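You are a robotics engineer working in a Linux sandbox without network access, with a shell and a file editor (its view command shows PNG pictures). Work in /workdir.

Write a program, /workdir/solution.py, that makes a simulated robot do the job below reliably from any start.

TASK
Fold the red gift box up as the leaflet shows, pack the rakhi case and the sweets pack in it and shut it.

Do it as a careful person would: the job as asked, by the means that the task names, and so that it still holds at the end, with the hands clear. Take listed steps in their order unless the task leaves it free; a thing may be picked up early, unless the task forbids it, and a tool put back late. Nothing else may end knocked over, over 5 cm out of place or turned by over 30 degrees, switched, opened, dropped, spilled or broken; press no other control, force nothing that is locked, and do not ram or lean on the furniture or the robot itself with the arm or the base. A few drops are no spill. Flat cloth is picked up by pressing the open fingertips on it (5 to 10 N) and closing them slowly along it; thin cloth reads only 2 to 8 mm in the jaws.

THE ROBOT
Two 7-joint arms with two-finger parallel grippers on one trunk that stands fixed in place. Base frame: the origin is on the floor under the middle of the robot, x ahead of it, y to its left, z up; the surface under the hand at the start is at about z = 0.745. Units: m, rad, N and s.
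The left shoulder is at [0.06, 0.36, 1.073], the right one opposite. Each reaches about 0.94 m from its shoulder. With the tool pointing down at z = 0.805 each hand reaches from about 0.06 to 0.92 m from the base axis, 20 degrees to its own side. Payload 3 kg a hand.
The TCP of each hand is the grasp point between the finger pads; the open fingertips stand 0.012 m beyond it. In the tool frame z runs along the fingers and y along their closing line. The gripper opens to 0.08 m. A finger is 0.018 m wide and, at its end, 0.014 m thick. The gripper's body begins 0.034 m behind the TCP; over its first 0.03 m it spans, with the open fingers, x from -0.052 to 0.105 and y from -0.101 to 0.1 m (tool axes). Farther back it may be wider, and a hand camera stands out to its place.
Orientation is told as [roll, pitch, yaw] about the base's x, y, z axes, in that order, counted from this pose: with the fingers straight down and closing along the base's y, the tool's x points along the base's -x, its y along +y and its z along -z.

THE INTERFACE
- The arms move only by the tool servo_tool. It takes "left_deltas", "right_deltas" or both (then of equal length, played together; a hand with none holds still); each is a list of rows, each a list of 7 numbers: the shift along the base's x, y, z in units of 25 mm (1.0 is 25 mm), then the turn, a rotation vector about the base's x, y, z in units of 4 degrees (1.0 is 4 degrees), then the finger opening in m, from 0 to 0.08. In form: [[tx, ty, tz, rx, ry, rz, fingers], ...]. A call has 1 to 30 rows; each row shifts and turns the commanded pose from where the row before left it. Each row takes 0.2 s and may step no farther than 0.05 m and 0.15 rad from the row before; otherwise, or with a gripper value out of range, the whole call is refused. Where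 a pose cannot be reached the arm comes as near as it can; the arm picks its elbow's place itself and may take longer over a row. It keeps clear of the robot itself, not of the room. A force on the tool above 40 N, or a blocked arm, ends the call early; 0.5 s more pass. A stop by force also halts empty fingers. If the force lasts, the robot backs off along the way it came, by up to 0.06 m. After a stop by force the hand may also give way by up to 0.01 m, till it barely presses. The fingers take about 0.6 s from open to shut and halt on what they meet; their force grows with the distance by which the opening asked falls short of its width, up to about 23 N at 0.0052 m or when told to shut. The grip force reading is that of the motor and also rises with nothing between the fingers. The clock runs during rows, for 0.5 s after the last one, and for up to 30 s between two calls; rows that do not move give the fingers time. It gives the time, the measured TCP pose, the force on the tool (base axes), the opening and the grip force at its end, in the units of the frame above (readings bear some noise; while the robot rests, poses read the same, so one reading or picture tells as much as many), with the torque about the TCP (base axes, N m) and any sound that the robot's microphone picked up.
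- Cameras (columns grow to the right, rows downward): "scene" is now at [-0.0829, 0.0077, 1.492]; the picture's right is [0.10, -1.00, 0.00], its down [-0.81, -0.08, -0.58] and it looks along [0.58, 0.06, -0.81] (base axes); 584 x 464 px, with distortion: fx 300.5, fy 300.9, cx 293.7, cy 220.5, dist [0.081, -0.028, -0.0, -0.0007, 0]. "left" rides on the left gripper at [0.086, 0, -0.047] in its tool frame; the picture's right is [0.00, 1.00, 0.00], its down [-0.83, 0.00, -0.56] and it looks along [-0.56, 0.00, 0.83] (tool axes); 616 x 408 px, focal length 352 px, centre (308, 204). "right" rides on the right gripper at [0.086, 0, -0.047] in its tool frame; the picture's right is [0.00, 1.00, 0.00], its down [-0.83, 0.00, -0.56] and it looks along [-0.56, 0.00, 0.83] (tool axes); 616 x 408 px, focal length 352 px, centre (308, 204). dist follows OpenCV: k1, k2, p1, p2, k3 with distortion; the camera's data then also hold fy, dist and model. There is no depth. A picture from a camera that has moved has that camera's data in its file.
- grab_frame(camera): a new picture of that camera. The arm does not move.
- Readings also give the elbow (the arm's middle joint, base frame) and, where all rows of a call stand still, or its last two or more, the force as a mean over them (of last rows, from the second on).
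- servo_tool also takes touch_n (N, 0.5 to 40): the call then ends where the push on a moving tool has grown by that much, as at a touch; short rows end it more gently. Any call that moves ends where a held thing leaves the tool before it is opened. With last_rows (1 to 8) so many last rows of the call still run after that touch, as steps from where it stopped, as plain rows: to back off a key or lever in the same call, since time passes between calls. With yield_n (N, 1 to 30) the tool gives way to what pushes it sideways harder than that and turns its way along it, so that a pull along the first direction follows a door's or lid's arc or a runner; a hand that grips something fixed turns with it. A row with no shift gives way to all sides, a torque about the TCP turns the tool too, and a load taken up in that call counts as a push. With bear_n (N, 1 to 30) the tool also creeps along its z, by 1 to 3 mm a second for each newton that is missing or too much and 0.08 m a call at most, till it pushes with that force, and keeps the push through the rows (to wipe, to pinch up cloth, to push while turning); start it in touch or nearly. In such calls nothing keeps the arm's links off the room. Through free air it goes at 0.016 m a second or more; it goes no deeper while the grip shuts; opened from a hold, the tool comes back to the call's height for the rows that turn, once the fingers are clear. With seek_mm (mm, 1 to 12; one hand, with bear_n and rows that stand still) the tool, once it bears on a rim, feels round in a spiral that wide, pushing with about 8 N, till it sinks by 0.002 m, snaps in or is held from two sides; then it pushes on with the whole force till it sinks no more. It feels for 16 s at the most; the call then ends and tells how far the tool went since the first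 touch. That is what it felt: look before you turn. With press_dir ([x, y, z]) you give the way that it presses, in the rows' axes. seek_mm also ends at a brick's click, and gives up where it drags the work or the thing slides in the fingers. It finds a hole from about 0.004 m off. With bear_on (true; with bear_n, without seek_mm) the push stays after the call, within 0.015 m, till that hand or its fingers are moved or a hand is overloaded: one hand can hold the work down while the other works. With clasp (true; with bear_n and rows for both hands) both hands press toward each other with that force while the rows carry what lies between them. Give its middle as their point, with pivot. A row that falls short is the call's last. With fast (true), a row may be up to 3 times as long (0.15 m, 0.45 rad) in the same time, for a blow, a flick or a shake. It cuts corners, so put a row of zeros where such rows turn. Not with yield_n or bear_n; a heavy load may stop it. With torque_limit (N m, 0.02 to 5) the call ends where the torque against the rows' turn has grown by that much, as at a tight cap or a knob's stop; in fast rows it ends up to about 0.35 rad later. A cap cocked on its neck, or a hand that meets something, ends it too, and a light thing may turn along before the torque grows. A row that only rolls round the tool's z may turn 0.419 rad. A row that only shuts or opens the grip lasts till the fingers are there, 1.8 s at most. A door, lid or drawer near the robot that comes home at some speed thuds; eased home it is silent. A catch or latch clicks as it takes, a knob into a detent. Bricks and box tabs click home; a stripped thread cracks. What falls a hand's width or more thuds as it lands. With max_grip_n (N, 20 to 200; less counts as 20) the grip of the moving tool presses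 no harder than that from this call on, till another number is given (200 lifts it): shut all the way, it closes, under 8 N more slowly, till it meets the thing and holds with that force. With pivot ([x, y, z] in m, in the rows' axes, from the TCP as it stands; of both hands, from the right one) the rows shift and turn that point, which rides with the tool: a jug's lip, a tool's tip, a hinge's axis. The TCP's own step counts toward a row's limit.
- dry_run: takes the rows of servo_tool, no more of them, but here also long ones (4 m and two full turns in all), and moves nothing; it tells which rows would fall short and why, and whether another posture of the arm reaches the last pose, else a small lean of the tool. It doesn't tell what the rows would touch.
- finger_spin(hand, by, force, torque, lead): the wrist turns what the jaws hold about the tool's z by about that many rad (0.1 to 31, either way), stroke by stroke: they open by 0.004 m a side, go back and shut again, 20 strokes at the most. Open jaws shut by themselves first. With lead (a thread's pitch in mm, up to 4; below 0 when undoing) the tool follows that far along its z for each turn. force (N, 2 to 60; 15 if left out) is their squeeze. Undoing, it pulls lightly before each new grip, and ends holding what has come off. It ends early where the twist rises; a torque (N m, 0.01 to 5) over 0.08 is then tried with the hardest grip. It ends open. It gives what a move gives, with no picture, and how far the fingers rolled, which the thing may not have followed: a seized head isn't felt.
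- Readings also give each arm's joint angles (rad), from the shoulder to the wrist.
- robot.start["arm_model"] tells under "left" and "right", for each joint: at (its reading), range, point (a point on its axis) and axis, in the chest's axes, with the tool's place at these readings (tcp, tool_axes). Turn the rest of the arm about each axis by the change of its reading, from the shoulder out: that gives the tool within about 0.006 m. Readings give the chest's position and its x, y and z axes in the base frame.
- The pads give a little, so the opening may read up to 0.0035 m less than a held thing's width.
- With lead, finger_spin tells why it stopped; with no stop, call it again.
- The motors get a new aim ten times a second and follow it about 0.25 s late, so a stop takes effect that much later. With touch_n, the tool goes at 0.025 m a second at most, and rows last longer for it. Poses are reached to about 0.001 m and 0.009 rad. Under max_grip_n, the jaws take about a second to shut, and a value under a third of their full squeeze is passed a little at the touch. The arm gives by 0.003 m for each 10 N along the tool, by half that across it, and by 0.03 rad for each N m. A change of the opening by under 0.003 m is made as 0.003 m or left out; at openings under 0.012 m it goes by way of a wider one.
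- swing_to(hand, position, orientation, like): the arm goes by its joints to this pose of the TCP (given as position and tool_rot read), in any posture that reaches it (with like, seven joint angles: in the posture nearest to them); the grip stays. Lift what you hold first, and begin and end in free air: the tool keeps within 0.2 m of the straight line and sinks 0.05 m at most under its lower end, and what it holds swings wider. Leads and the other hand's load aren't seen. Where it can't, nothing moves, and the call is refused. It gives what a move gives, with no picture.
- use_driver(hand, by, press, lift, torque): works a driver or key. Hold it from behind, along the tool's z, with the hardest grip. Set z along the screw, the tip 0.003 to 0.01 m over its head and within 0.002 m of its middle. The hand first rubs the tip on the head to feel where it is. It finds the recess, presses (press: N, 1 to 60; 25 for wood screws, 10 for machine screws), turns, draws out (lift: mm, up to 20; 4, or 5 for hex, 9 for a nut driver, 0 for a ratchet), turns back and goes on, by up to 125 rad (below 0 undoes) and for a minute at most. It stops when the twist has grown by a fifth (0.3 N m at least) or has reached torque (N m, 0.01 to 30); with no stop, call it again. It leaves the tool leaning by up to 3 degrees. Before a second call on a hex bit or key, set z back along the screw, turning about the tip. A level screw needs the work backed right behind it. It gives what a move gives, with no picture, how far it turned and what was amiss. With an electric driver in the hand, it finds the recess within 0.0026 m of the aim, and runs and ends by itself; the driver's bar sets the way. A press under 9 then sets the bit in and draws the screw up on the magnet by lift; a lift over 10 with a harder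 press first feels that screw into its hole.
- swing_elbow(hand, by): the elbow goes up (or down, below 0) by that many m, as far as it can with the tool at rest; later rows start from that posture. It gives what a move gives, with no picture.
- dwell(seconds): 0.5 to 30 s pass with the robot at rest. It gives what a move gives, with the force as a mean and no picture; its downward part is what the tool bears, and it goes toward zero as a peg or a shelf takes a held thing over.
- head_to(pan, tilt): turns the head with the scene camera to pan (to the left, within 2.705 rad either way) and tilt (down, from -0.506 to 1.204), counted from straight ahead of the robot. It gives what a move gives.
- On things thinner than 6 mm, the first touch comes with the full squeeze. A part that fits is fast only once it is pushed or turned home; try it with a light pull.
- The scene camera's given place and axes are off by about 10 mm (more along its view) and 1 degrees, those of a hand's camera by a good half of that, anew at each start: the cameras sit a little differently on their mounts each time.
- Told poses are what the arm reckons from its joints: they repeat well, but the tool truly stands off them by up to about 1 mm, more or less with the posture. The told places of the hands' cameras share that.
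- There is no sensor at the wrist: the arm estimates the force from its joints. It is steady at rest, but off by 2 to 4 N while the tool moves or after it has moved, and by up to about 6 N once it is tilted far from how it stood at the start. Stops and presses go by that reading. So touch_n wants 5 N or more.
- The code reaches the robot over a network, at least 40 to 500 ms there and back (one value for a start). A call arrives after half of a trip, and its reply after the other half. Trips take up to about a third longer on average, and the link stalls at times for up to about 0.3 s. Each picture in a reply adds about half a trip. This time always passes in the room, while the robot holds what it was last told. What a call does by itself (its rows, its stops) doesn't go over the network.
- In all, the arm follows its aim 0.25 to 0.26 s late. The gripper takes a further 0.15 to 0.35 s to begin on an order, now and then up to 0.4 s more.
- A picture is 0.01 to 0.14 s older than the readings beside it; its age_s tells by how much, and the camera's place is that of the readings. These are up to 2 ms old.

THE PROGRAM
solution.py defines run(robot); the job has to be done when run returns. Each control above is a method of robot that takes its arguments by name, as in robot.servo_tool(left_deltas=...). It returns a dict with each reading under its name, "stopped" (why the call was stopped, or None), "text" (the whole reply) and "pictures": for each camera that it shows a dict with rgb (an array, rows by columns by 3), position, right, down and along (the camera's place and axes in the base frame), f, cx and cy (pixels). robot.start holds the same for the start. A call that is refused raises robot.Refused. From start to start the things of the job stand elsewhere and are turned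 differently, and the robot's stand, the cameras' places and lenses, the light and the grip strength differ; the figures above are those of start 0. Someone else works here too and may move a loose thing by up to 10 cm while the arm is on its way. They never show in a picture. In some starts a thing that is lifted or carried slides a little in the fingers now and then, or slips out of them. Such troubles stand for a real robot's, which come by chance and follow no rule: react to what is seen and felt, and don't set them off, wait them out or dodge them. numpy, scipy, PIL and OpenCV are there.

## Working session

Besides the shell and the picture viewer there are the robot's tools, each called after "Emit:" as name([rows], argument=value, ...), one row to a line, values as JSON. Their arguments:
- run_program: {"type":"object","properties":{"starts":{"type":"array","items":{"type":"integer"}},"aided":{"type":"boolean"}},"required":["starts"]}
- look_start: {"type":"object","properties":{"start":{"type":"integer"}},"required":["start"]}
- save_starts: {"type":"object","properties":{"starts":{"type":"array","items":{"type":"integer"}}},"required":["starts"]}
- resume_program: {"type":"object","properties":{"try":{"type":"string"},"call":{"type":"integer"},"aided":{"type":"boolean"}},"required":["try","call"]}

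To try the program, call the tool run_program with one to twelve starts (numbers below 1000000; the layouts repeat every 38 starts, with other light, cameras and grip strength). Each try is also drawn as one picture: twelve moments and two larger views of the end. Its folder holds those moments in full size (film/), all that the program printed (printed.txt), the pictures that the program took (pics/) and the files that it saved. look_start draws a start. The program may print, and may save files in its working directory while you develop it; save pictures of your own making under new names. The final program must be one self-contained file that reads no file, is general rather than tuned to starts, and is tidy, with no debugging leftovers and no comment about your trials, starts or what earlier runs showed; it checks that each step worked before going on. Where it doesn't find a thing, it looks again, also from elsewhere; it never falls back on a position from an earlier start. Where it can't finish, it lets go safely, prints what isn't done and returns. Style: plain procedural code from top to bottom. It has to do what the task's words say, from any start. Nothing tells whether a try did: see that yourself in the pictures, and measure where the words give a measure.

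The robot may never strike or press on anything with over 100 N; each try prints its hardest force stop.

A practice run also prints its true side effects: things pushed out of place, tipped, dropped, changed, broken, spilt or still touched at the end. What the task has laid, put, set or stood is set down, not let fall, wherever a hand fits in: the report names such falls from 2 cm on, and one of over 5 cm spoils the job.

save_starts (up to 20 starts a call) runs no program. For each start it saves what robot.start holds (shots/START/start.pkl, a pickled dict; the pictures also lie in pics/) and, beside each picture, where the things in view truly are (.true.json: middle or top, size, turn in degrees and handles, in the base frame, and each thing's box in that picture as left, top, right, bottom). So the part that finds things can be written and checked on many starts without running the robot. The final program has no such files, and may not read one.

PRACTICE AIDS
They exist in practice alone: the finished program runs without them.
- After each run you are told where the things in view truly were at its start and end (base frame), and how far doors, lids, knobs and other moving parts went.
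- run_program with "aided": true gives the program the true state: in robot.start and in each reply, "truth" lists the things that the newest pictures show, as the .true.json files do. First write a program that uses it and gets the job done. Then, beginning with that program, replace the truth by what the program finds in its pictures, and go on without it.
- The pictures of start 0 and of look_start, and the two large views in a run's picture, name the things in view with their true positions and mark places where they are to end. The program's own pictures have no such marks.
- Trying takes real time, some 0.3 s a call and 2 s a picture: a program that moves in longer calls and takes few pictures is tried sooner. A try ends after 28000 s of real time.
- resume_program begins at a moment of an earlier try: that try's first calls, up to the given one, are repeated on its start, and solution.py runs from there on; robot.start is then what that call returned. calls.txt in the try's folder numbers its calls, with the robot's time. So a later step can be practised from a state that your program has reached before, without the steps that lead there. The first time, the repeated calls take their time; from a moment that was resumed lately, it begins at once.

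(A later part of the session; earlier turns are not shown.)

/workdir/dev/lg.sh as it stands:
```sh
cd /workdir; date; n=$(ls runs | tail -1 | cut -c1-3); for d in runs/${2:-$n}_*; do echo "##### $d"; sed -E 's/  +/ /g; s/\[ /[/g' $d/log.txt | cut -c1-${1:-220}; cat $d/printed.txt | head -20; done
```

```bash
cd /workdir && ls && wc -l src/*.py solution.py
```

```text
dev
pics
runs
shots
solution.py
src
start0
    99 src/a_head.py
   348 src/b_vision.py
   286 src/c_motion.py
   624 src/d_steps.py
    65 src/e_run.py
  1551 solution.py
  2973 total
```

Emit:
resume_program(try="077_start4", call=479, aided=true)

```text
start 4: the program ran to its end; ended at 1082 s after 115 calls; force stops 0; side effects: none; picture: runs/081_start4/film.png
truly, at the start (base frame, m): red gift box middle [0.472, -0.063, 0.746], turned -71.0 degrees; rakhi case middle [0.501, 0.243, 0.754], turned -58.0 degrees; red gift box inside top [0.473, -0.062, 0.748], turned -71.0 degrees; sweets pack middle [0.515, -0.231, 0.754], turned -174.0 degrees; red gift box right back ear middle [0.599, -0.129, 0.746], turned to 0.0 degrees (shut 90.0, open 0.0); red gift box left lid wing middle [0.626, 0.09, 0.746], turned to 0.0 degrees (shut 90.0, open 0.0); red gift box left back ear middle [0.531, 0.067, 0.746], turned to 0.0 degrees (shut 90.0, open 0.0); red gift box right lid wing middle [0.688, -0.088, 0.746], turned to 0.0 degrees (shut 90.0, open 0.0); red gift box right side middle [0.506, -0.161, 0.746], turned to 0.0 degrees (shut 90.0, open 0.0); red gift box lid middle [0.654, 0.0, 0.746], turned to 0.0 degrees (shut 90.0, open 0.0); red gift box left side middle [0.438, 0.035, 0.746], turned to 0.0 degrees (shut 90.0, open 0.0); red gift box back wall middle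 [0.566, -0.031, 0.746], turned to -0.0 degrees (shut 90.0, open 0.0); red gift box lid flap middle [0.739, 0.029, 0.746], turned to 0.0 degrees (shut 90.0, open 0.0); red gift box right front ear middle [0.409, -0.195, 0.746], turned to -0.0 degrees (shut 90.0, open 0.0); orange t-shirt middle [0.721, 0.455, 0.777], its own corners (two of the hem, then the upper outer ends) [[0.642, 0.45, 0.746], [0.714, 0.458, 0.746], [0.77, 0.356, 0.746], [0.666, 0.532, 0.746]], the middle of its top edge [0.805, 0.432, 0.75], 20% lying open; gift box leaflet middle [0.961, -0.058, 0.878], turned -92.0 degrees
truly, at the end (base frame, m): red gift box middle [0.401, 0.023, 0.746], turned -89.0 degrees; rakhi case middle [0.37, 0.014, 0.757], turned -89.0 degrees; red gift box inside top [0.402, 0.023, 0.748], turned -89.0 degrees; sweets pack middle [0.437, 0.029, 0.757], turned -90.0 degrees; red gift box right back ear middle [0.476, -0.033, 0.769], turned to 87.7 degrees (shut 90.0, open 0.0); red gift box left back ear middle [0.476, 0.08, 0.769], turned to 84.2 degrees (shut 90.0, open 0.0); red gift box back wall middle [0.495, 0.024, 0.76], turned to 37.5 degrees (shut 90.0, open 0.0); red gift box right side middle [0.402, -0.059, 0.769], turned to 90.3 degrees (shut 90.0, open 0.0); red gift box left side middle [0.4, 0.104, 0.769], turned to 88.9 degrees (shut 90.0, open 0.0); red gift box wall top middle [0.327, 0.022, 0.792], turned to 78.7 degrees (shut 90.0, open 0.0); red gift box lid middle [0.57, 0.025, 0.817], turned to -0.4 degrees (shut 90.0, open 0.0); red gift box inner wall middle [0.331, 0.022, 0.771], turned to 100.2 degrees (shut 90.0, open 0.0); red gift box right lid wing middle [0.563, -0.051, 0.832], turned to 95.2 degrees (shut 90.0, open 0.0); red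 gift box left lid wing middle [0.561, 0.1, 0.832], turned to 95.4 degrees (shut 90.0, open 0.0); red gift box front wall middle [0.324, 0.022, 0.769], turned to 89.5 degrees (shut 90.0, open 0.0); red gift box right front ear middle [0.328, -0.031, 0.769], turned to 89.6 degrees (shut 90.0, open 0.0)
truly, parts that move: red gift box right back ear turns from 90 (shut) to 0 (open) degrees: 0 at the start, 0 to 87.7 on the way, 87.7 at the end; red gift box left lid wing turns from 90 (shut) to 0 (open) degrees: 0 at the start, 0 to 95.4 on the way, 95.4 at the end; red gift box left back ear turns from 90 (shut) to 0 (open) degrees: 0 at the start, 0 to 84.2 on the way, 84.2 at the end; red gift box right lid wing turns from 90 (shut) to 0 (open) degrees: 0 at the start, 0 to 95.2 on the way, 95.2 at the end; red gift box right side turns from 90 (shut) to 0 (open) degrees: 0 at the start, 0 to 90.3 on the way, 90.3 at the end; red gift box lid turns from 90 (shut) to 0 (open) degrees: 0 at the start, -0.4 to 0 on the way, -0.4 at the end; red gift box left side turns from 90 (shut) to 0 (open) degrees: 0 at the start, 0 to 88.9 on the way, 88.9 at the end; red gift box back wall turns from 90 (shut) to 0 (open) degrees: -0 at the start, -0 to 37.6 on the way, 37.5 at the end
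```

```bash
cd /workdir && bash dev/lg.sh 150 | head -90; cat dev/x1.py 2>/dev/null | head -60
```

```text
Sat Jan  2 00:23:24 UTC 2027
##### runs/081_start4
== step 10 _exp t=894 call=479 LS=89 RS=90 LBE=84 RBE=88 FW=90 WT=79 IW=100 BW=38 LW=95 RW=95 FL=61
 #481 pack left rakhi case None 
DROP rakhi case 55
#500 t=927 survey ok=0.88 box(402,-2,-90) err(1.6,-0.5,0.0) WT=90/79 IW=90/100 BW=38/38 LID=-1/-0 0.6s
 #502 pack left rakhi case None 
 #508 leaning [392.7 51.4 89.8 42.6 -29.8] ([0.392, 0.052, 0.786], -90.0, 30)
 #509 lay_flat l[-67.5 -8.5 108.7] F[-1.7 0.8 1.3] w57.5 LFE=90
 #510 lay_flat l[-68.1 -8.7 47.4] F[-1.4 2.4 -0.2] w57.5 
 #513 lay_flat l[-6. -9.7 8.7] F[-2.5 0.3 4.6] w40.7 
#518 t=959 survey ok=0.93 box(401,-8,-90) err(2.1,-0.4,0.4) WT=90/79 IW=90/100 BW=38/38 LID=-1/-0 0.5s
#528 t=977 survey ok=0.92 box(401,-8,-90) err(2.2,-0.0,0.5) WT=90/79 IW=90/100 BW=38/38 LID=-1/-0 0.5s
 #532 pack right sweets pack None 
DROP sweets pack 94
#551 t=1014 survey ok=0.23 box(402,-5,-89) err(2.5,-24.4,-0.2) WT=90/79 IW=90/100 BW=43/38 LID=-1/-0 0.5s
#551 t=1014 survey ok=0.07 box(403,-4,-92) err(17.2,-23.8,-3.0) WT=90/79 IW=90/100 BW=35/38 LID=-0/-0 0.2s
#551 t=1014 survey ok=0.91 box(401,19,-89) err(2.2,-0.2,-0.3) WT=90/79 IW=90/100 BW=38/38 LID=-1/-0 0.5s
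 #553 pack right sweets pack None 
 #559 leaning [439.6 -110.2 89.7 9.7 4.9] ([0.438, -0.11, 0.754], -90.0, 0)
DROP sweets pack 68
#574 t=1049 survey ok=0.87 box(401,19,-89) err(2.0,0.0,-0.2) WT=90/79 IW=90/100 BW=38/38 LID=-0/-0 0.5s
 #576 pack right sweets pack None 
 #582 leaning [439.6 -45.3 90.5 41.8 49.1] ([0.439, -0.044, 0.787], -89.0, 48)
 #583 lay_flat r[73.2 37.4 107.1] F[-0.8 -0.6 0.3] w66.0 RFE=90
 #584 lay_flat r[73.1 37.3 47.8] F[-0.9 -0.1 1.3] w66.0 
 #587 lay_flat r[7.1 36.3 10. ] F[-0.1 -0.3 3. ] w49.2 
#592 t=1080 survey ok=0.93 box(402,22,-89) err(1.2,-0.7,-0.3) WT=90/79 IW=90/100 BW=38/38 LID=-0/-0 0.5s
== step 11 shut_lid t=1082 call=594 
END t=1082 box(402,22,-89) err(1.2,-0.7,-0.3) LS=89 RS=90 LFE=90 RFE=90 LBE=84 RBE=88 FW=90 WT=79 IW=100 BW=38 LID=-0 LW=95 RW=95 FL=61 edge 301.0
_carry=carry; _drops={'rakhi case':[55,92],'sweets pack':[94,68,55]}
def carry(robot,hand,name,path):
    if len(path)==4 and _drops[name]:
        u=_drops[name].pop(0); log('DROP',name,u)
        _carry(robot,hand,name,path[:3]+[holding(hand,name,u,52)]); jaws(robot,hand,PACKS[name][1]+8); return False
    return _carry(robot,hand,name,path)
_lf=lay_flat
def _exp(robot):
    pack_all(robot)
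```

```bash
cd /workdir && cat src/a_head.py src/b_vision.py
```

```text
"""Folds the red gift box as its leaflet shows, packs the rakhi case and the sweets in it and shuts it.

Lengths are in mm and angles in degrees. The box frame has its origin on the table under the middle of
the box's floor: u to the right as seen from the front wall, v toward the lid, z up.
A pose of a hand is (place of the TCP, tool axes, finger opening), in the base frame.
"""
from contextlib import suppress
from itertools import product

import cv2
import numpy as np
from scipy.optimize import least_squares, minimize
from scipy.spatial.transform import Rotation

TABLE = 745.0
CARD = 3.0
WALL = 45.1
LID = 143.2
TIP = 12.4
FINGER_HALF_WIDTH = 9.0
FINGER_THICKNESS = 13.2
X, Y, Z = np.eye(3)
BACK_CREASE = np.array([0, 76.5, CARD / 2])
LEFT, RIGHT = -1, 1
NAME = {LEFT: "left", RIGHT: "right"}
CAMERAS = ("scene", "left", "right")

# The flat blank, panel by panel: parent, outline (anticlockwise, the crease to the parent first) and
# the outline's edges that are creases. The panels of the right half are mirrored to the left.
MIDDLE_PANELS = {
    "floor": (None, [(-81.5, -76.5), (81.5, -76.5), (81.5, 76.5), (-81.5, 76.5)], (0, 1, 2, 3)),
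    "front wall": ("floor", [(82.5, -76.5), (-82.5, -76.5), (-82.5, -121.6), (82.5, -121.6)], (0, 2)),
    "wall top": ("front wall", [(78.6, -121.6), (-78.6, -121.6), (-78.6, -128.3), (78.6, -128.3)], (0, 2)),
    "inner wall": ("wall top", [(78.6, -128.3), (-78.6, -128.3), (-75.8, -171.8), (75.8, -171.8)], (0, 2)),
    "back wall": ("floor", [(-81.3, 76.5), (81.3, 76.5), (81.3, 121.6), (-81.3, 121.6)], (0, 2)),
    "lid": ("back wall", [(-77, 121.6), (77, 121.6), (77, 264.8), (-77, 264.8)], (0, 1, 2, 3)),
    "flap": ("lid", [(-71.9, 264.8), (71.9, 264.8), (60.5, 300.4), (-60.5, 300.4)], (0,)),
}
RIGHT_PANELS = {
    "side": ("floor", [(81.5, 73), (81.5, -73), (126.5, -73), (126.5, 73)], (0, 1, 3)),
    "front ear": ("side", [(124.5, -73), (85, -73), (85, -132.4), (114.6, -132.4), (124.5, -112)], (0,)),
    "back ear": ("side", [(85, 73), (124.5, 73), (124.5, 105), (114.6, 125), (85, 125)], (0,)),
    "tab": ("inner wall", [(63, -171.8), (27, -171.8), (28, -174.7), (62, -174.7)], (0,)),
    "wing": ("lid", [(77, 257.5), (77, 127), (87, 129.8), (100.5, 143), (113.9, 167), (113.9, 243)], (0,)),
}
PANELS = {name: (parent, np.array(outline, float), creases) for name, (parent, outline, creases) in MIDDLE_PANELS.items()}
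for part, (parent, outline, creases) in RIGHT_PANELS.items():
    mirrored = [outline[(1 - i) % len(outline)] for i in range(len(outline))]
    PANELS["right " + part] = ("right side" if parent == "side" else parent, np.array(outline, float), creases)
    PANELS["left " + part] = ("left side" if parent == "side" else parent, np.array(mirrored, float) * (-1, 1),
                              tuple(-i % len(outline) for i in creases))
PACKS = {"rakhi case": (120.0, 42.0, 18.0), "sweets pack": (90.0, 50.0, 18.0)}
OWNER = {"rakhi case": LEFT, "sweets pack": RIGHT}
SEAT = {"rakhi case": -10.0, "sweets pack": 37.0}
PACK_GRIP = 6.0
POSE = {"x": 50.0, "y": 50.0, "yaw": 20.0}

TRAVEL_HEIGHT = 190.0
REACH = 785.0
STIFFNESS = 2.6
PIN_FORCE = 22.0

# Opposite notches in the blank's outline that take a fingertip each: u, v and the direction of the hand's camera.
NOTCHES = (((117, 140, 0), (-117, 140, 180)), ((117, 140, 0), (-93, -143, -90)), ((93, -143, -90), (-117, 140, 180)))
# Sweeping an ear: its angle, the angle of its side, and the fingertips' distance from its crease and their height.
EAR_SWEEP = ((-60, -20, 0, 45, 68, 105, 130, 155, 175), (78, 82, 85, 88, 88, 82, 80, 79, 79),
             (42, 48, 55, 46, 39, 26, 30, 25, 21), (20, 20, 20, 21, 24, 35, 36, 35, 35))
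# Rolling the front: v and z of the finger's leading edge, and the hand's lean; then v, z and opening of the jaws.
FRONT_ROLL = ((-190, 25, 5), (-184, 7, 5), (-175, 8, 5), (-163, 14, 7), (-155, 26, 9), (-145, 40, 12), (-130, 55, 15),
              (-112, 68, 15), (-95, 78, 15), (-75, 81, 12), (-60, 82, 9), (-44, 71, 3), (-33, 53, 0), (-33, 44, 0),
              (-35, 38, 0), (-38, 32, 0), (-41, 26, 0))
FRONT_SQUEEZE = ((-71, 8, 40), (-68, 7, 34), (-66, 7, 28), (-68, 7, 22), (-71, 7, 16), (-73, 7, 12.5))
# Rolling a front that has sprung open: v and z of the edge of the finger behind the wall, and the hand's lean.
FRONT_REROLL = ((-128, 62, 30), (-124, 30, 30), (-106, 31, 30), (-92, 37, 30), (-79, 39, 30), (-79, 37, 15), (-80, 32, 0),
                (-86, 26, 0), (-88, 16, 0))
# Bringing the lid over: the angles of the back wall and the lid, the finger's distance from their crease, and its lean.
LID_SWING = ((30, 0, 130, 30), (40, 0, 130, 30), (52, 1, 130, 30), (64, 3, 128, 30), (76, 5, 126, 32), (88, 8, 122, 36),
             (90, 18, 108, 40), (90, 28, 90, 40), (90, 36, 80, 40), (90, 46, 78, 36))

# What has been measured: the box's x, y and yaw, the angle of each crease, whether the box has rocked back onto its
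# open lid, how many tabs have clicked home, the table's edge, and the offsets of each camera on its mount and of its arm.
known = {}
white = {}    # each camera's colour of the pale table
aim = {}      # the pose that each hand was last told
reading = {}  # the robot's last readings


def turn(axis, angle):
    return Rotation.from_rotvec(np.radians(angle) * np.asarray(axis, float)).as_matrix()


def unit(angle):
    return np.array([np.cos(np.radians(angle)), np.sin(np.radians(angle))])


def wrapped(angle):
    return (angle + 180) % 360 - 180


# ---------------------------------------------------------------- seeing

def make_view(name, picture):
    """A picture with its colours balanced on the pale table, and how red each pixel is."""
    rgb = picture["rgb"].astype(np.float32) + 4
    if name not in white:
        pixels = rgb.reshape(-1, 3)
        pale = pixels[(pixels.min(1) > 0.65 * pixels.max(1)) & (pixels.max(1) > 70) & (pixels.max(1) < 250)]
        white[name] = np.median(pale / pale[:, 1:2], axis=0)
    rgb /= white[name]
    red, green, blue = cv2.split(rgb)
    tint = cv2.GaussianBlur(green - blue, (0, 0), 1.0)
    redness = np.maximum(red - green - 1.3 * np.abs(tint), 0)
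    return dict(picture, name=name, rgb=rgb, redness=redness, purity=cv2.GaussianBlur(redness / (red + 6), (0, 0), 0.7),
                place=1000 * np.array(picture["position"]), rows=rgb.shape[0] - (4 if name == "scene" else 80),
                axes=np.column_stack([picture["right"], picture["down"], picture["along"]]))


def snap(robot, name):
    return make_view(name, robot.grab_frame(camera=name)["pictures"][name])


def camera_pose(view, state):
    offset = np.array([state[view["name"], i] for i in range(9)])
    return view["place"] + view["axes"] @ offset[:3] + offset[6:], view["axes"] @ turn(offset[3:6], 1)


def project(view, state, points):
    place, axes = camera_pose(view, state)
    local = (points - place) @ axes
    flat = local[..., :2] / np.maximum(local[..., 2:], 1)
    if "dist" in view:
        k1, k2, p1, p2, k3 = view["dist"]
        x, y = np.moveaxis(np.clip(flat, -1.6, 1.6), -1, 0)
        r = x * x + y * y
        radial = 1 + r * (k1 + r * (k2 + r * k3))
        flat = np.stack([x * radial + 2 * p1 * x * y + p2 * (r + 2 * x * x),
                         y * radial + p1 * (r + 2 * y * y) + 2 * p2 * x * y], axis=-1)
    return flat * (view["f"], view.get("fy", view["f"])) + (view["cx"], view["cy"])


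def in_view(view, pixels):
    return (pixels > 3).all(-1) & (pixels < (view["rgb"].shape[1] - 4, view["rows"])).all(-1)


def read(image, pixels):
    pixels = pixels.astype(np.float32)
    return cv2.remap(image, pixels[..., 0], pixels[..., 1], cv2.INTER_LINEAR)


def outline_marks():
    """Points along the rims of both faces of all panels: panel, place, direction, way out, face, is it a cut edge."""
    marks = []
    for index, (parent, outline, creases) in enumerate(PANELS.values()):
        for edge, (start, end) in enumerate(zip(outline, np.roll(outline, -1, axis=0))):
            length = np.linalg.norm(end - start)
            along = (end - start) / length
            count = max(1, int(length / 6))
            for distance in (np.arange(count) + 0.5) * length / count:
                for face in (-1, 1):
                    marks.append((index, (*(start + along * distance), CARD / 2 * (1 + face)), (*along, 0),
                                  (along[1], -along[0], 0), (0, 0, face), edge not in creases))
    return [np.array(column) for column in zip(*marks)]


MARK_PANEL, MARK_PLACE, MARK_ALONG, MARK_OUT, MARK_FACE, MARK_CUT = outline_marks()


def panel_frames(state):
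    """The turn and the shift that take each panel from the flat blank to its place in the base frame."""
    frames = {}
    for name, (parent, outline, _) in PANELS.items():
        if parent is None:
            axes, rock = turn(Z, state["yaw"]), turn(X, -state["rocked"] * state["back wall"])
            frames[name] = axes @ rock, (state["x"], state["y"], TABLE) + axes @ (BACK_CREASE - rock @ BACK_CREASE)
            continue
        crease = np.append(outline[1] - outline[0], 0)
        hinge = np.append(outline[0], CARD / 2)
        fold = turn(crease / np.linalg.norm(crease), state[name])
        axes, shift = frames[parent]
        frames[name] = axes @ fold, shift + axes @ (hinge - fold @ hinge)
    return np.array([axes for axes, _ in frames.values()]), np.array([shift for _, shift in frames.values()])


def placed(frames, marks, vectors=None):
    """Marks, or vectors that belong to them, in the base frame."""
    panel = MARK_PANEL[marks]
    turned = np.einsum("nij,nj->ni", frames[0][panel], (MARK_PLACE if vectors is None else vectors)[marks])
    return turned + frames[1][panel] if vectors is None else turned


def first_hit(frames, eye, points):
    """Where the rays from the eye through the points first meet the card, as a share of the way to each point."""
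    nearest = np.full(len(points), np.inf)
    for (_, outline, _), axes, shift in zip(PANELS.values(), *frames):
        start, rays = (eye - shift) @ axes, (points - eye) @ axes
        share = ((CARD if start[2] > CARD / 2 else 0) - start[2]) / (rays[:, 2] + 1e-9)
        edges = np.roll(outline, -1, axis=0) - outline
        offsets = (start[:2] + share[:, None] * rays[:, :2])[:, None] - outline
        inside = (edges[:, 0] * offsets[..., 1] - edges[:, 1] * offsets[..., 0] > -1e-6).all(1)
        nearest = np.where(inside & (share > 0), np.minimum(nearest, share), nearest)
    return nearest


def visible_marks(view, state, parts, stripes):
    """The marks at which red has to end in this view, their pixels, and the way out of the red there.

    Red ends at the box's silhouette and, with stripes, also where a brown cut edge faces the camera."""
    frames = panel_frames(state)
    eye = camera_pose(view, state)[0]
    marks = np.flatnonzero(np.isin(MARK_PANEL, [list(PANELS).index(name) for name in parts]))
    points = placed(frames, marks)
    sight = (eye - points) / np.linalg.norm(eye - points, axis=1, keepdims=True)
    marks = marks[((placed(frames, marks, MARK_FACE) * sight).sum(1) > 0.1) & in_view(view, project(view, state, points))]
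    points, out = placed(frames, marks), placed(frames, marks, MARK_OUT)
    distance = np.linalg.norm(eye - points, axis=1)
    sight = (eye - points) / distance[:, None]
    across = np.cross(sight, placed(frames, marks, MARK_ALONG))
    across *= np.sign((across * out).sum(1, keepdims=True)) / np.linalg.norm(across, axis=1, keepdims=True)
    pixel_size = distance / view["f"]
    beside = points + across * (2 + 2 * pixel_size)[:, None]
    behind = first_hit(frames, eye, beside)
    stripe = stripes & MARK_CUT[marks] & (CARD * (out * sight).sum(1) > 1.6 * pixel_size) & (behind > 1 + 3 / distance)
    keep = (first_hit(frames, eye, points) > 1 - 1 / distance) & (np.isinf(behind) | stripe)
    pixels = project(view, state, points[keep])
    along = project(view, state, (points + placed(frames, marks, MARK_ALONG))[keep]) - pixels
    normal = along[:, ::-1] * (1, -1) / np.linalg.norm(along, axis=1, keepdims=True)
    normal *= np.sign((normal * (project(view, state, beside[keep]) - pixels)).sum(1, keepdims=True))
    return marks[keep], pixels, normal


def red_ends(view, pixels, normal, reach):
    """How far out along each normal the red ends, within reach pixels (nan where it does not)."""
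    if len(pixels) == 0:
        return np.zeros(0)
    steps = np.arange(-reach - 2.5, reach + 2.6, 0.5)
    line = pixels[:, None] + steps[:, None] * normal[:, None]
    redness, purity = read(view["redness"], line), read(view["purity"], line)
    drop = redness[:, 2:-6] + redness[:, 3:-5] - redness[:, 5:-3] - redness[:, 6:-2]
    real = (purity[:, :-8] > 0.3) & (np.minimum(purity[:, 8:], purity[:, 6:-2]) < 0.62 * purity[:, :-8])
    real &= in_view(view, line[:, 4:-4])
    peak = (real & (drop > 0))[:, 1:-1] & (drop[:, 1:-1] >= drop[:, :-2]) & (drop[:, 1:-1] > drop[:, 2:])
    steps = steps[5:-5]
    best = np.argmax(peak * drop[:, 1:-1] / (1 + (steps / reach) ** 2), axis=1)
    rows = np.arange(len(pixels))
    before, top, after = (drop[rows, best + i] for i in range(3))
    found = steps[best] + 0.25 * (before - after) / np.minimum(before - 2 * top + after, -1e-3)
    return np.where(peak[rows, best], found, np.nan)


def agreement(views, state, parts=PANELS, reach=2.0):
    """How many of the expected edge points the pictures bear out, and how many there are."""
    found = np.concatenate([red_ends(view, *visible_marks(view, state, parts, True)[1:], reach) for view in views])
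    return np.nansum(np.maximum(1 - 0.5 * (found / reach) ** 2, 0)), len(found)


def fit(views, state, free, parts=PANELS, reaches=(10, 5, 3, 2)):
    """Changes the free values (name: how far it may be off) till the model's edges lie on those in the pictures."""
    start, spread = np.array([state[key] for key in free]), np.array(list(free.values()))

    def with_change(change):
        return {**state, **dict(zip(free, start + change * spread))}

    def misses(change, matches, scale):
        trial = with_change(change)
        frames = panel_frames(trial)
        miss = np.concatenate([((project(view, trial, placed(frames, marks)) - target) * normal).sum(1)
                               for view, marks, target, normal in matches])
        return np.concatenate([0.5 * miss / np.sqrt(np.sqrt(1 + (miss / scale) ** 2)), change])

    change = np.zeros(len(free))
    for reach in reaches:
        matches = []
        for view in views:
            marks, pixels, normal = visible_marks(view, with_change(change), parts, reach <= 3)
            found = red_ends(view, pixels, normal, reach)
            ok = np.isfinite(found)
            matches.append((view, marks[ok], pixels[ok] + found[ok, None] * normal[ok], normal[ok]))
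        change = least_squares(misses, change, args=(matches, reach / 5), diff_step=None, max_nfev=8).x
    return with_change(change)


def search(views, state, parts, shift, angle):
    """The place and turn of the box, within shift and angle, at which most of it falls on red."""
    frames = panel_frames({**state, "x": 0, "y": 0, "yaw": 0})
    marks = np.flatnonzero(np.isin(MARK_PANEL, [list(PANELS).index(name) for name in parts]))[::7]
    points = placed(frames, marks) - 3 * placed(frames, marks, MARK_OUT)
    while shift > 8:
        blur = [cv2.GaussianBlur((view["purity"] > 0.3).astype(np.float32), (0, 0), shift / (60 if view["name"] == "scene" else 25) + 0.5)
                for view in views]
        steps = np.linspace(-shift, shift, 25)
        grid = np.stack(np.meshgrid(state["x"] + steps, state["y"] + steps, [0]), axis=-1).reshape(-1, 1, 3)
        best = -1, None
        for yaw in state["yaw"] + np.linspace(-angle, angle, 31 if angle > 60 else 11):
            score = sum(read(red, project(view, state, grid + points @ turn(Z, yaw).T)).mean(1) for view, red in zip(views, blur))
            if score.max() > best[0]:
                best = score.max(), {"x": grid[score.argmax(), 0, 0], "y": grid[score.argmax(), 0, 1], "yaw": wrapped(yaw)}
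        state = {**state, **best[1]}
        shift, angle = shift / 7, min(angle / 3, 14)
    return state


def with_children(*names):
    family = list(names)
    for name, (parent, _, _) in PANELS.items():
        if parent in family and name not in family:
            family.append(name)
    return family


def span(crease, low, high):
    """The shapes to try for a crease that stands somewhere between two angles."""
    return [{crease: angle} for angle in np.arange(low, high + 1, 1.0 if crease in ("back wall", "lid") else 2.5)]


def spans(parts, low, high):
    return [span(name, low, high) for name in PANELS if name.endswith(parts)]


def scan(views, state, shapes, unsure):
    """The state with that one of the shapes, refined, which the pictures bear out best, leaving unsure parts aside."""
    creases = list(shapes[0])
    parts = creases if "side" in creases[0] else [name for name in with_children(*creases) if name in creases or name not in unsure]
    shapes = [{}] + shapes
    scores = [agreement(views, {**state, **shape}, parts) for shape in shapes]
    best = shapes[int(np.argmax([found - 0.3 * expected for found, expected in scores]))]
    return fit(views, {**state, **best}, dict.fromkeys(creases, 3.0), parts, reaches=(3, 2))


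def locate(views, state, changed):
    """Fits the box's pose and angles; changed lists the shapes to try for each part that has been worked.

    Returns the share of the expected edges that are seen, and the new state."""
    if state["rocked"]:
        changed = [shapes for shapes in changed if not {"back wall", "lid"} & set(shapes[0])]
    creases = [crease for shapes in changed for crease in shapes[0]]
    free = {**POSE, "back wall": 3.0} if state["rocked"] else POSE
    state = fit(views, state, free, [name for name in PANELS if name not in with_children(*creases)], reaches=(14, 7, 3))
    for shapes in changed:
        state = scan(views, state, shapes, [name for name in creases if name.endswith(("wing", "flap"))])
    bent = {name: 1.5 for name in PANELS if state[name] != 0}
    state = fit(views, state, {**POSE, **bent}, reaches=(3, 2))
    found, expected = agreement(views, state)
    return found / max(expected, 90), state


def mount_errors(*cameras):
    """How far each camera may be shifted and turned on its mount, and how far its arm may stand off its readings."""
    return {(camera, i): (6.0, 0.6, 1.0)[i // 3] * (2 if camera == "scene" else 1) for camera in cameras for i in range(9)}


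def find_blank(view):
    """The flat blank's rough pose in the head's picture, or None. Its ends look much alike, so both are tried."""
    first = search([view], {**known, "x": 520.0, "y": 0.0, "yaw": 0.0}, PANELS, 320, 180)
    lid_end = 126 * unit(first["yaw"] + 90)
    second = {**first, "x": first["x"] + lid_end[0], "y": first["y"] + lid_end[1], "yaw": wrapped(first["yaw"] + 180)}
    fits = [fit([view], search([view], state, PANELS, 50, 14), {**POSE, **mount_errors("scene")}, reaches=(6, 4, 3, 2))
            for state in (first, second)]
    scores = [agreement([view], state, reach=1.5) for state in fits]
    best = int(scores[1][0] > scores[0][0])
    return fits[best] if scores[best][0] > max(0.6 * scores[best][1], 80) else None


def find_table_edge(view):
    """The x of the table's near edge: the farthest sharp line that runs across in front of the robot."""
    xs, ys = np.arange(150, 470, 2.0), np.arange(-380, 380, 8.0)
    shade = np.log(view["rgb"][..., 1])
    strength = np.zeros(len(xs) - 3)
    for slope in np.linspace(-0.06, 0.06, 25):
        points = np.stack(np.broadcast_arrays(xs[:, None] + slope * ys, ys, TABLE), axis=-1)
        strip = read(shade, project(view, known, points))
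        strength = np.maximum(strength, np.percentile(np.abs(strip[3:] - strip[:-3]), 40, axis=1))
    lines = np.flatnonzero(strength > 0.07)
    if len(lines) == 0:
        return None
    near = max(lines[-1] - 4, 0)
    return xs[near + np.argmax(strength[near:])] + 3


def on_plane(view, pixels, height):
    """Where the rays through these pixels meet the level plane at this height over the table."""
    flat = (np.array(pixels, float) - (view["cx"], view["cy"])) / (view["f"], view.get("fy", view["f"]))
    if "dist" in view:
        flat = cv2.undistortPoints(flat[:, None], np.eye(3), np.array(view["dist"]))[:, 0]
    place, axes = camera_pose(view, known)
    rays = np.column_stack([flat, np.ones(len(flat))]) @ axes.T
    return place + rays * (TABLE + height - place[2]) / rays[:, 2:]


def pack_outlines(view, name):
    """The outlines of the largest patches that have this pack's colour."""
    red, green, blue = cv2.split(np.log(cv2.GaussianBlur(view["rgb"], (0, 0), 0.6)))
    tint = np.minimum((blue - green) / 0.27, (red - green) / 0.15) if name == "rakhi case" else \
        np.minimum((green - red) / 0.25, (green - blue) / 0.1)
    glare = green > np.percentile(green, 50) - 0.35
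    colour = cv2.morphologyEx(((tint > 1) | (glare & (tint > 0.35))).astype(np.uint8), cv2.MORPH_CLOSE, np.ones((5, 5), np.uint8))
    blobs = sorted(cv2.findContours(colour, cv2.RETR_EXTERNAL, cv2.CHAIN_APPROX_SIMPLE)[0], key=cv2.contourArea, reverse=True)
    rim = 0.5 * np.array([(1, 0), (-1, 0), (0, 1), (0, -1)])
    return [cv2.convexHull((blob.reshape(-1, 1, 2) + rim).reshape(-1, 2).astype(np.float32))
            for blob in blobs[:3] if cv2.contourArea(blob) >= 40]


def pack_misfit(view, name, seen, x, y, direction, height, slope=0):
    """How badly a pack with its middle at this place and height covers the outline seen, from 0 to 1."""
    corners = np.array(list(product((-0.5, 0.5), repeat=3))) * PACKS[name]
    pixels = project(view, known, corners @ (turn(Z, direction) @ turn(Y, slope)).T + (x, y, TABLE + height))
    hull = cv2.convexHull(pixels.astype(np.float32))
    common = cv2.intersectConvexConvex(hull, seen)[0]
    return 1 - common / (cv2.contourArea(hull) + cv2.contourArea(seen) - common)


def least(cost, guesses):
    """Goes downhill from the best of the guesses."""
    guess = np.array(min(guesses, key=cost), float)
    return minimize(cost, guess, method="Nelder-Mead",
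                    options={"initial_simplex": guess + 4 * np.eye(len(guess) + 1)[:, 1:], "xatol": 0.05})


def patch_middle(view, seen, height):
    return cv2.minAreaRect(on_plane(view, seen[:, 0], height)[:, :2].astype(np.float32))[0]


def find_pack(view, name, base=0.0):
    """x, y and the direction of the long side of a pack that lies flat at this height, or None."""
    height = base + PACKS[name][2] / 2
    for seen in pack_outlines(view, name):
        middle = patch_middle(view, seen, height)
        best = least(lambda place: pack_misfit(view, name, seen, *place, height), [(*middle, angle) for angle in range(0, 180, 6)])
        if best.fun < (0.45 if view["name"] == "scene" else 0.2):
            return best.x
    return None


def find_leaning_pack(views, name):
    """x, y, direction, height of the middle and slope of a pack that several views show, or None."""
    outlines = [pack_outlines(view, name) for view in views]
    if not all(outlines):
        return None

    def misfit(place):
        return np.mean([pack_misfit(view, name, seen[0], *place) for view, seen in zip(views, outlines)])

    best = least(misfit, [(*patch_middle(views[0], outlines[0][0], height), angle, height, slope)
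                          for height in (12, 25, 38, 50) for angle in range(0, 180, 10) for slope in (-40, -20, 0, 20, 40)])
    best = least(misfit, [best.x])
    return best.x if best.fun < 0.3 else None
```

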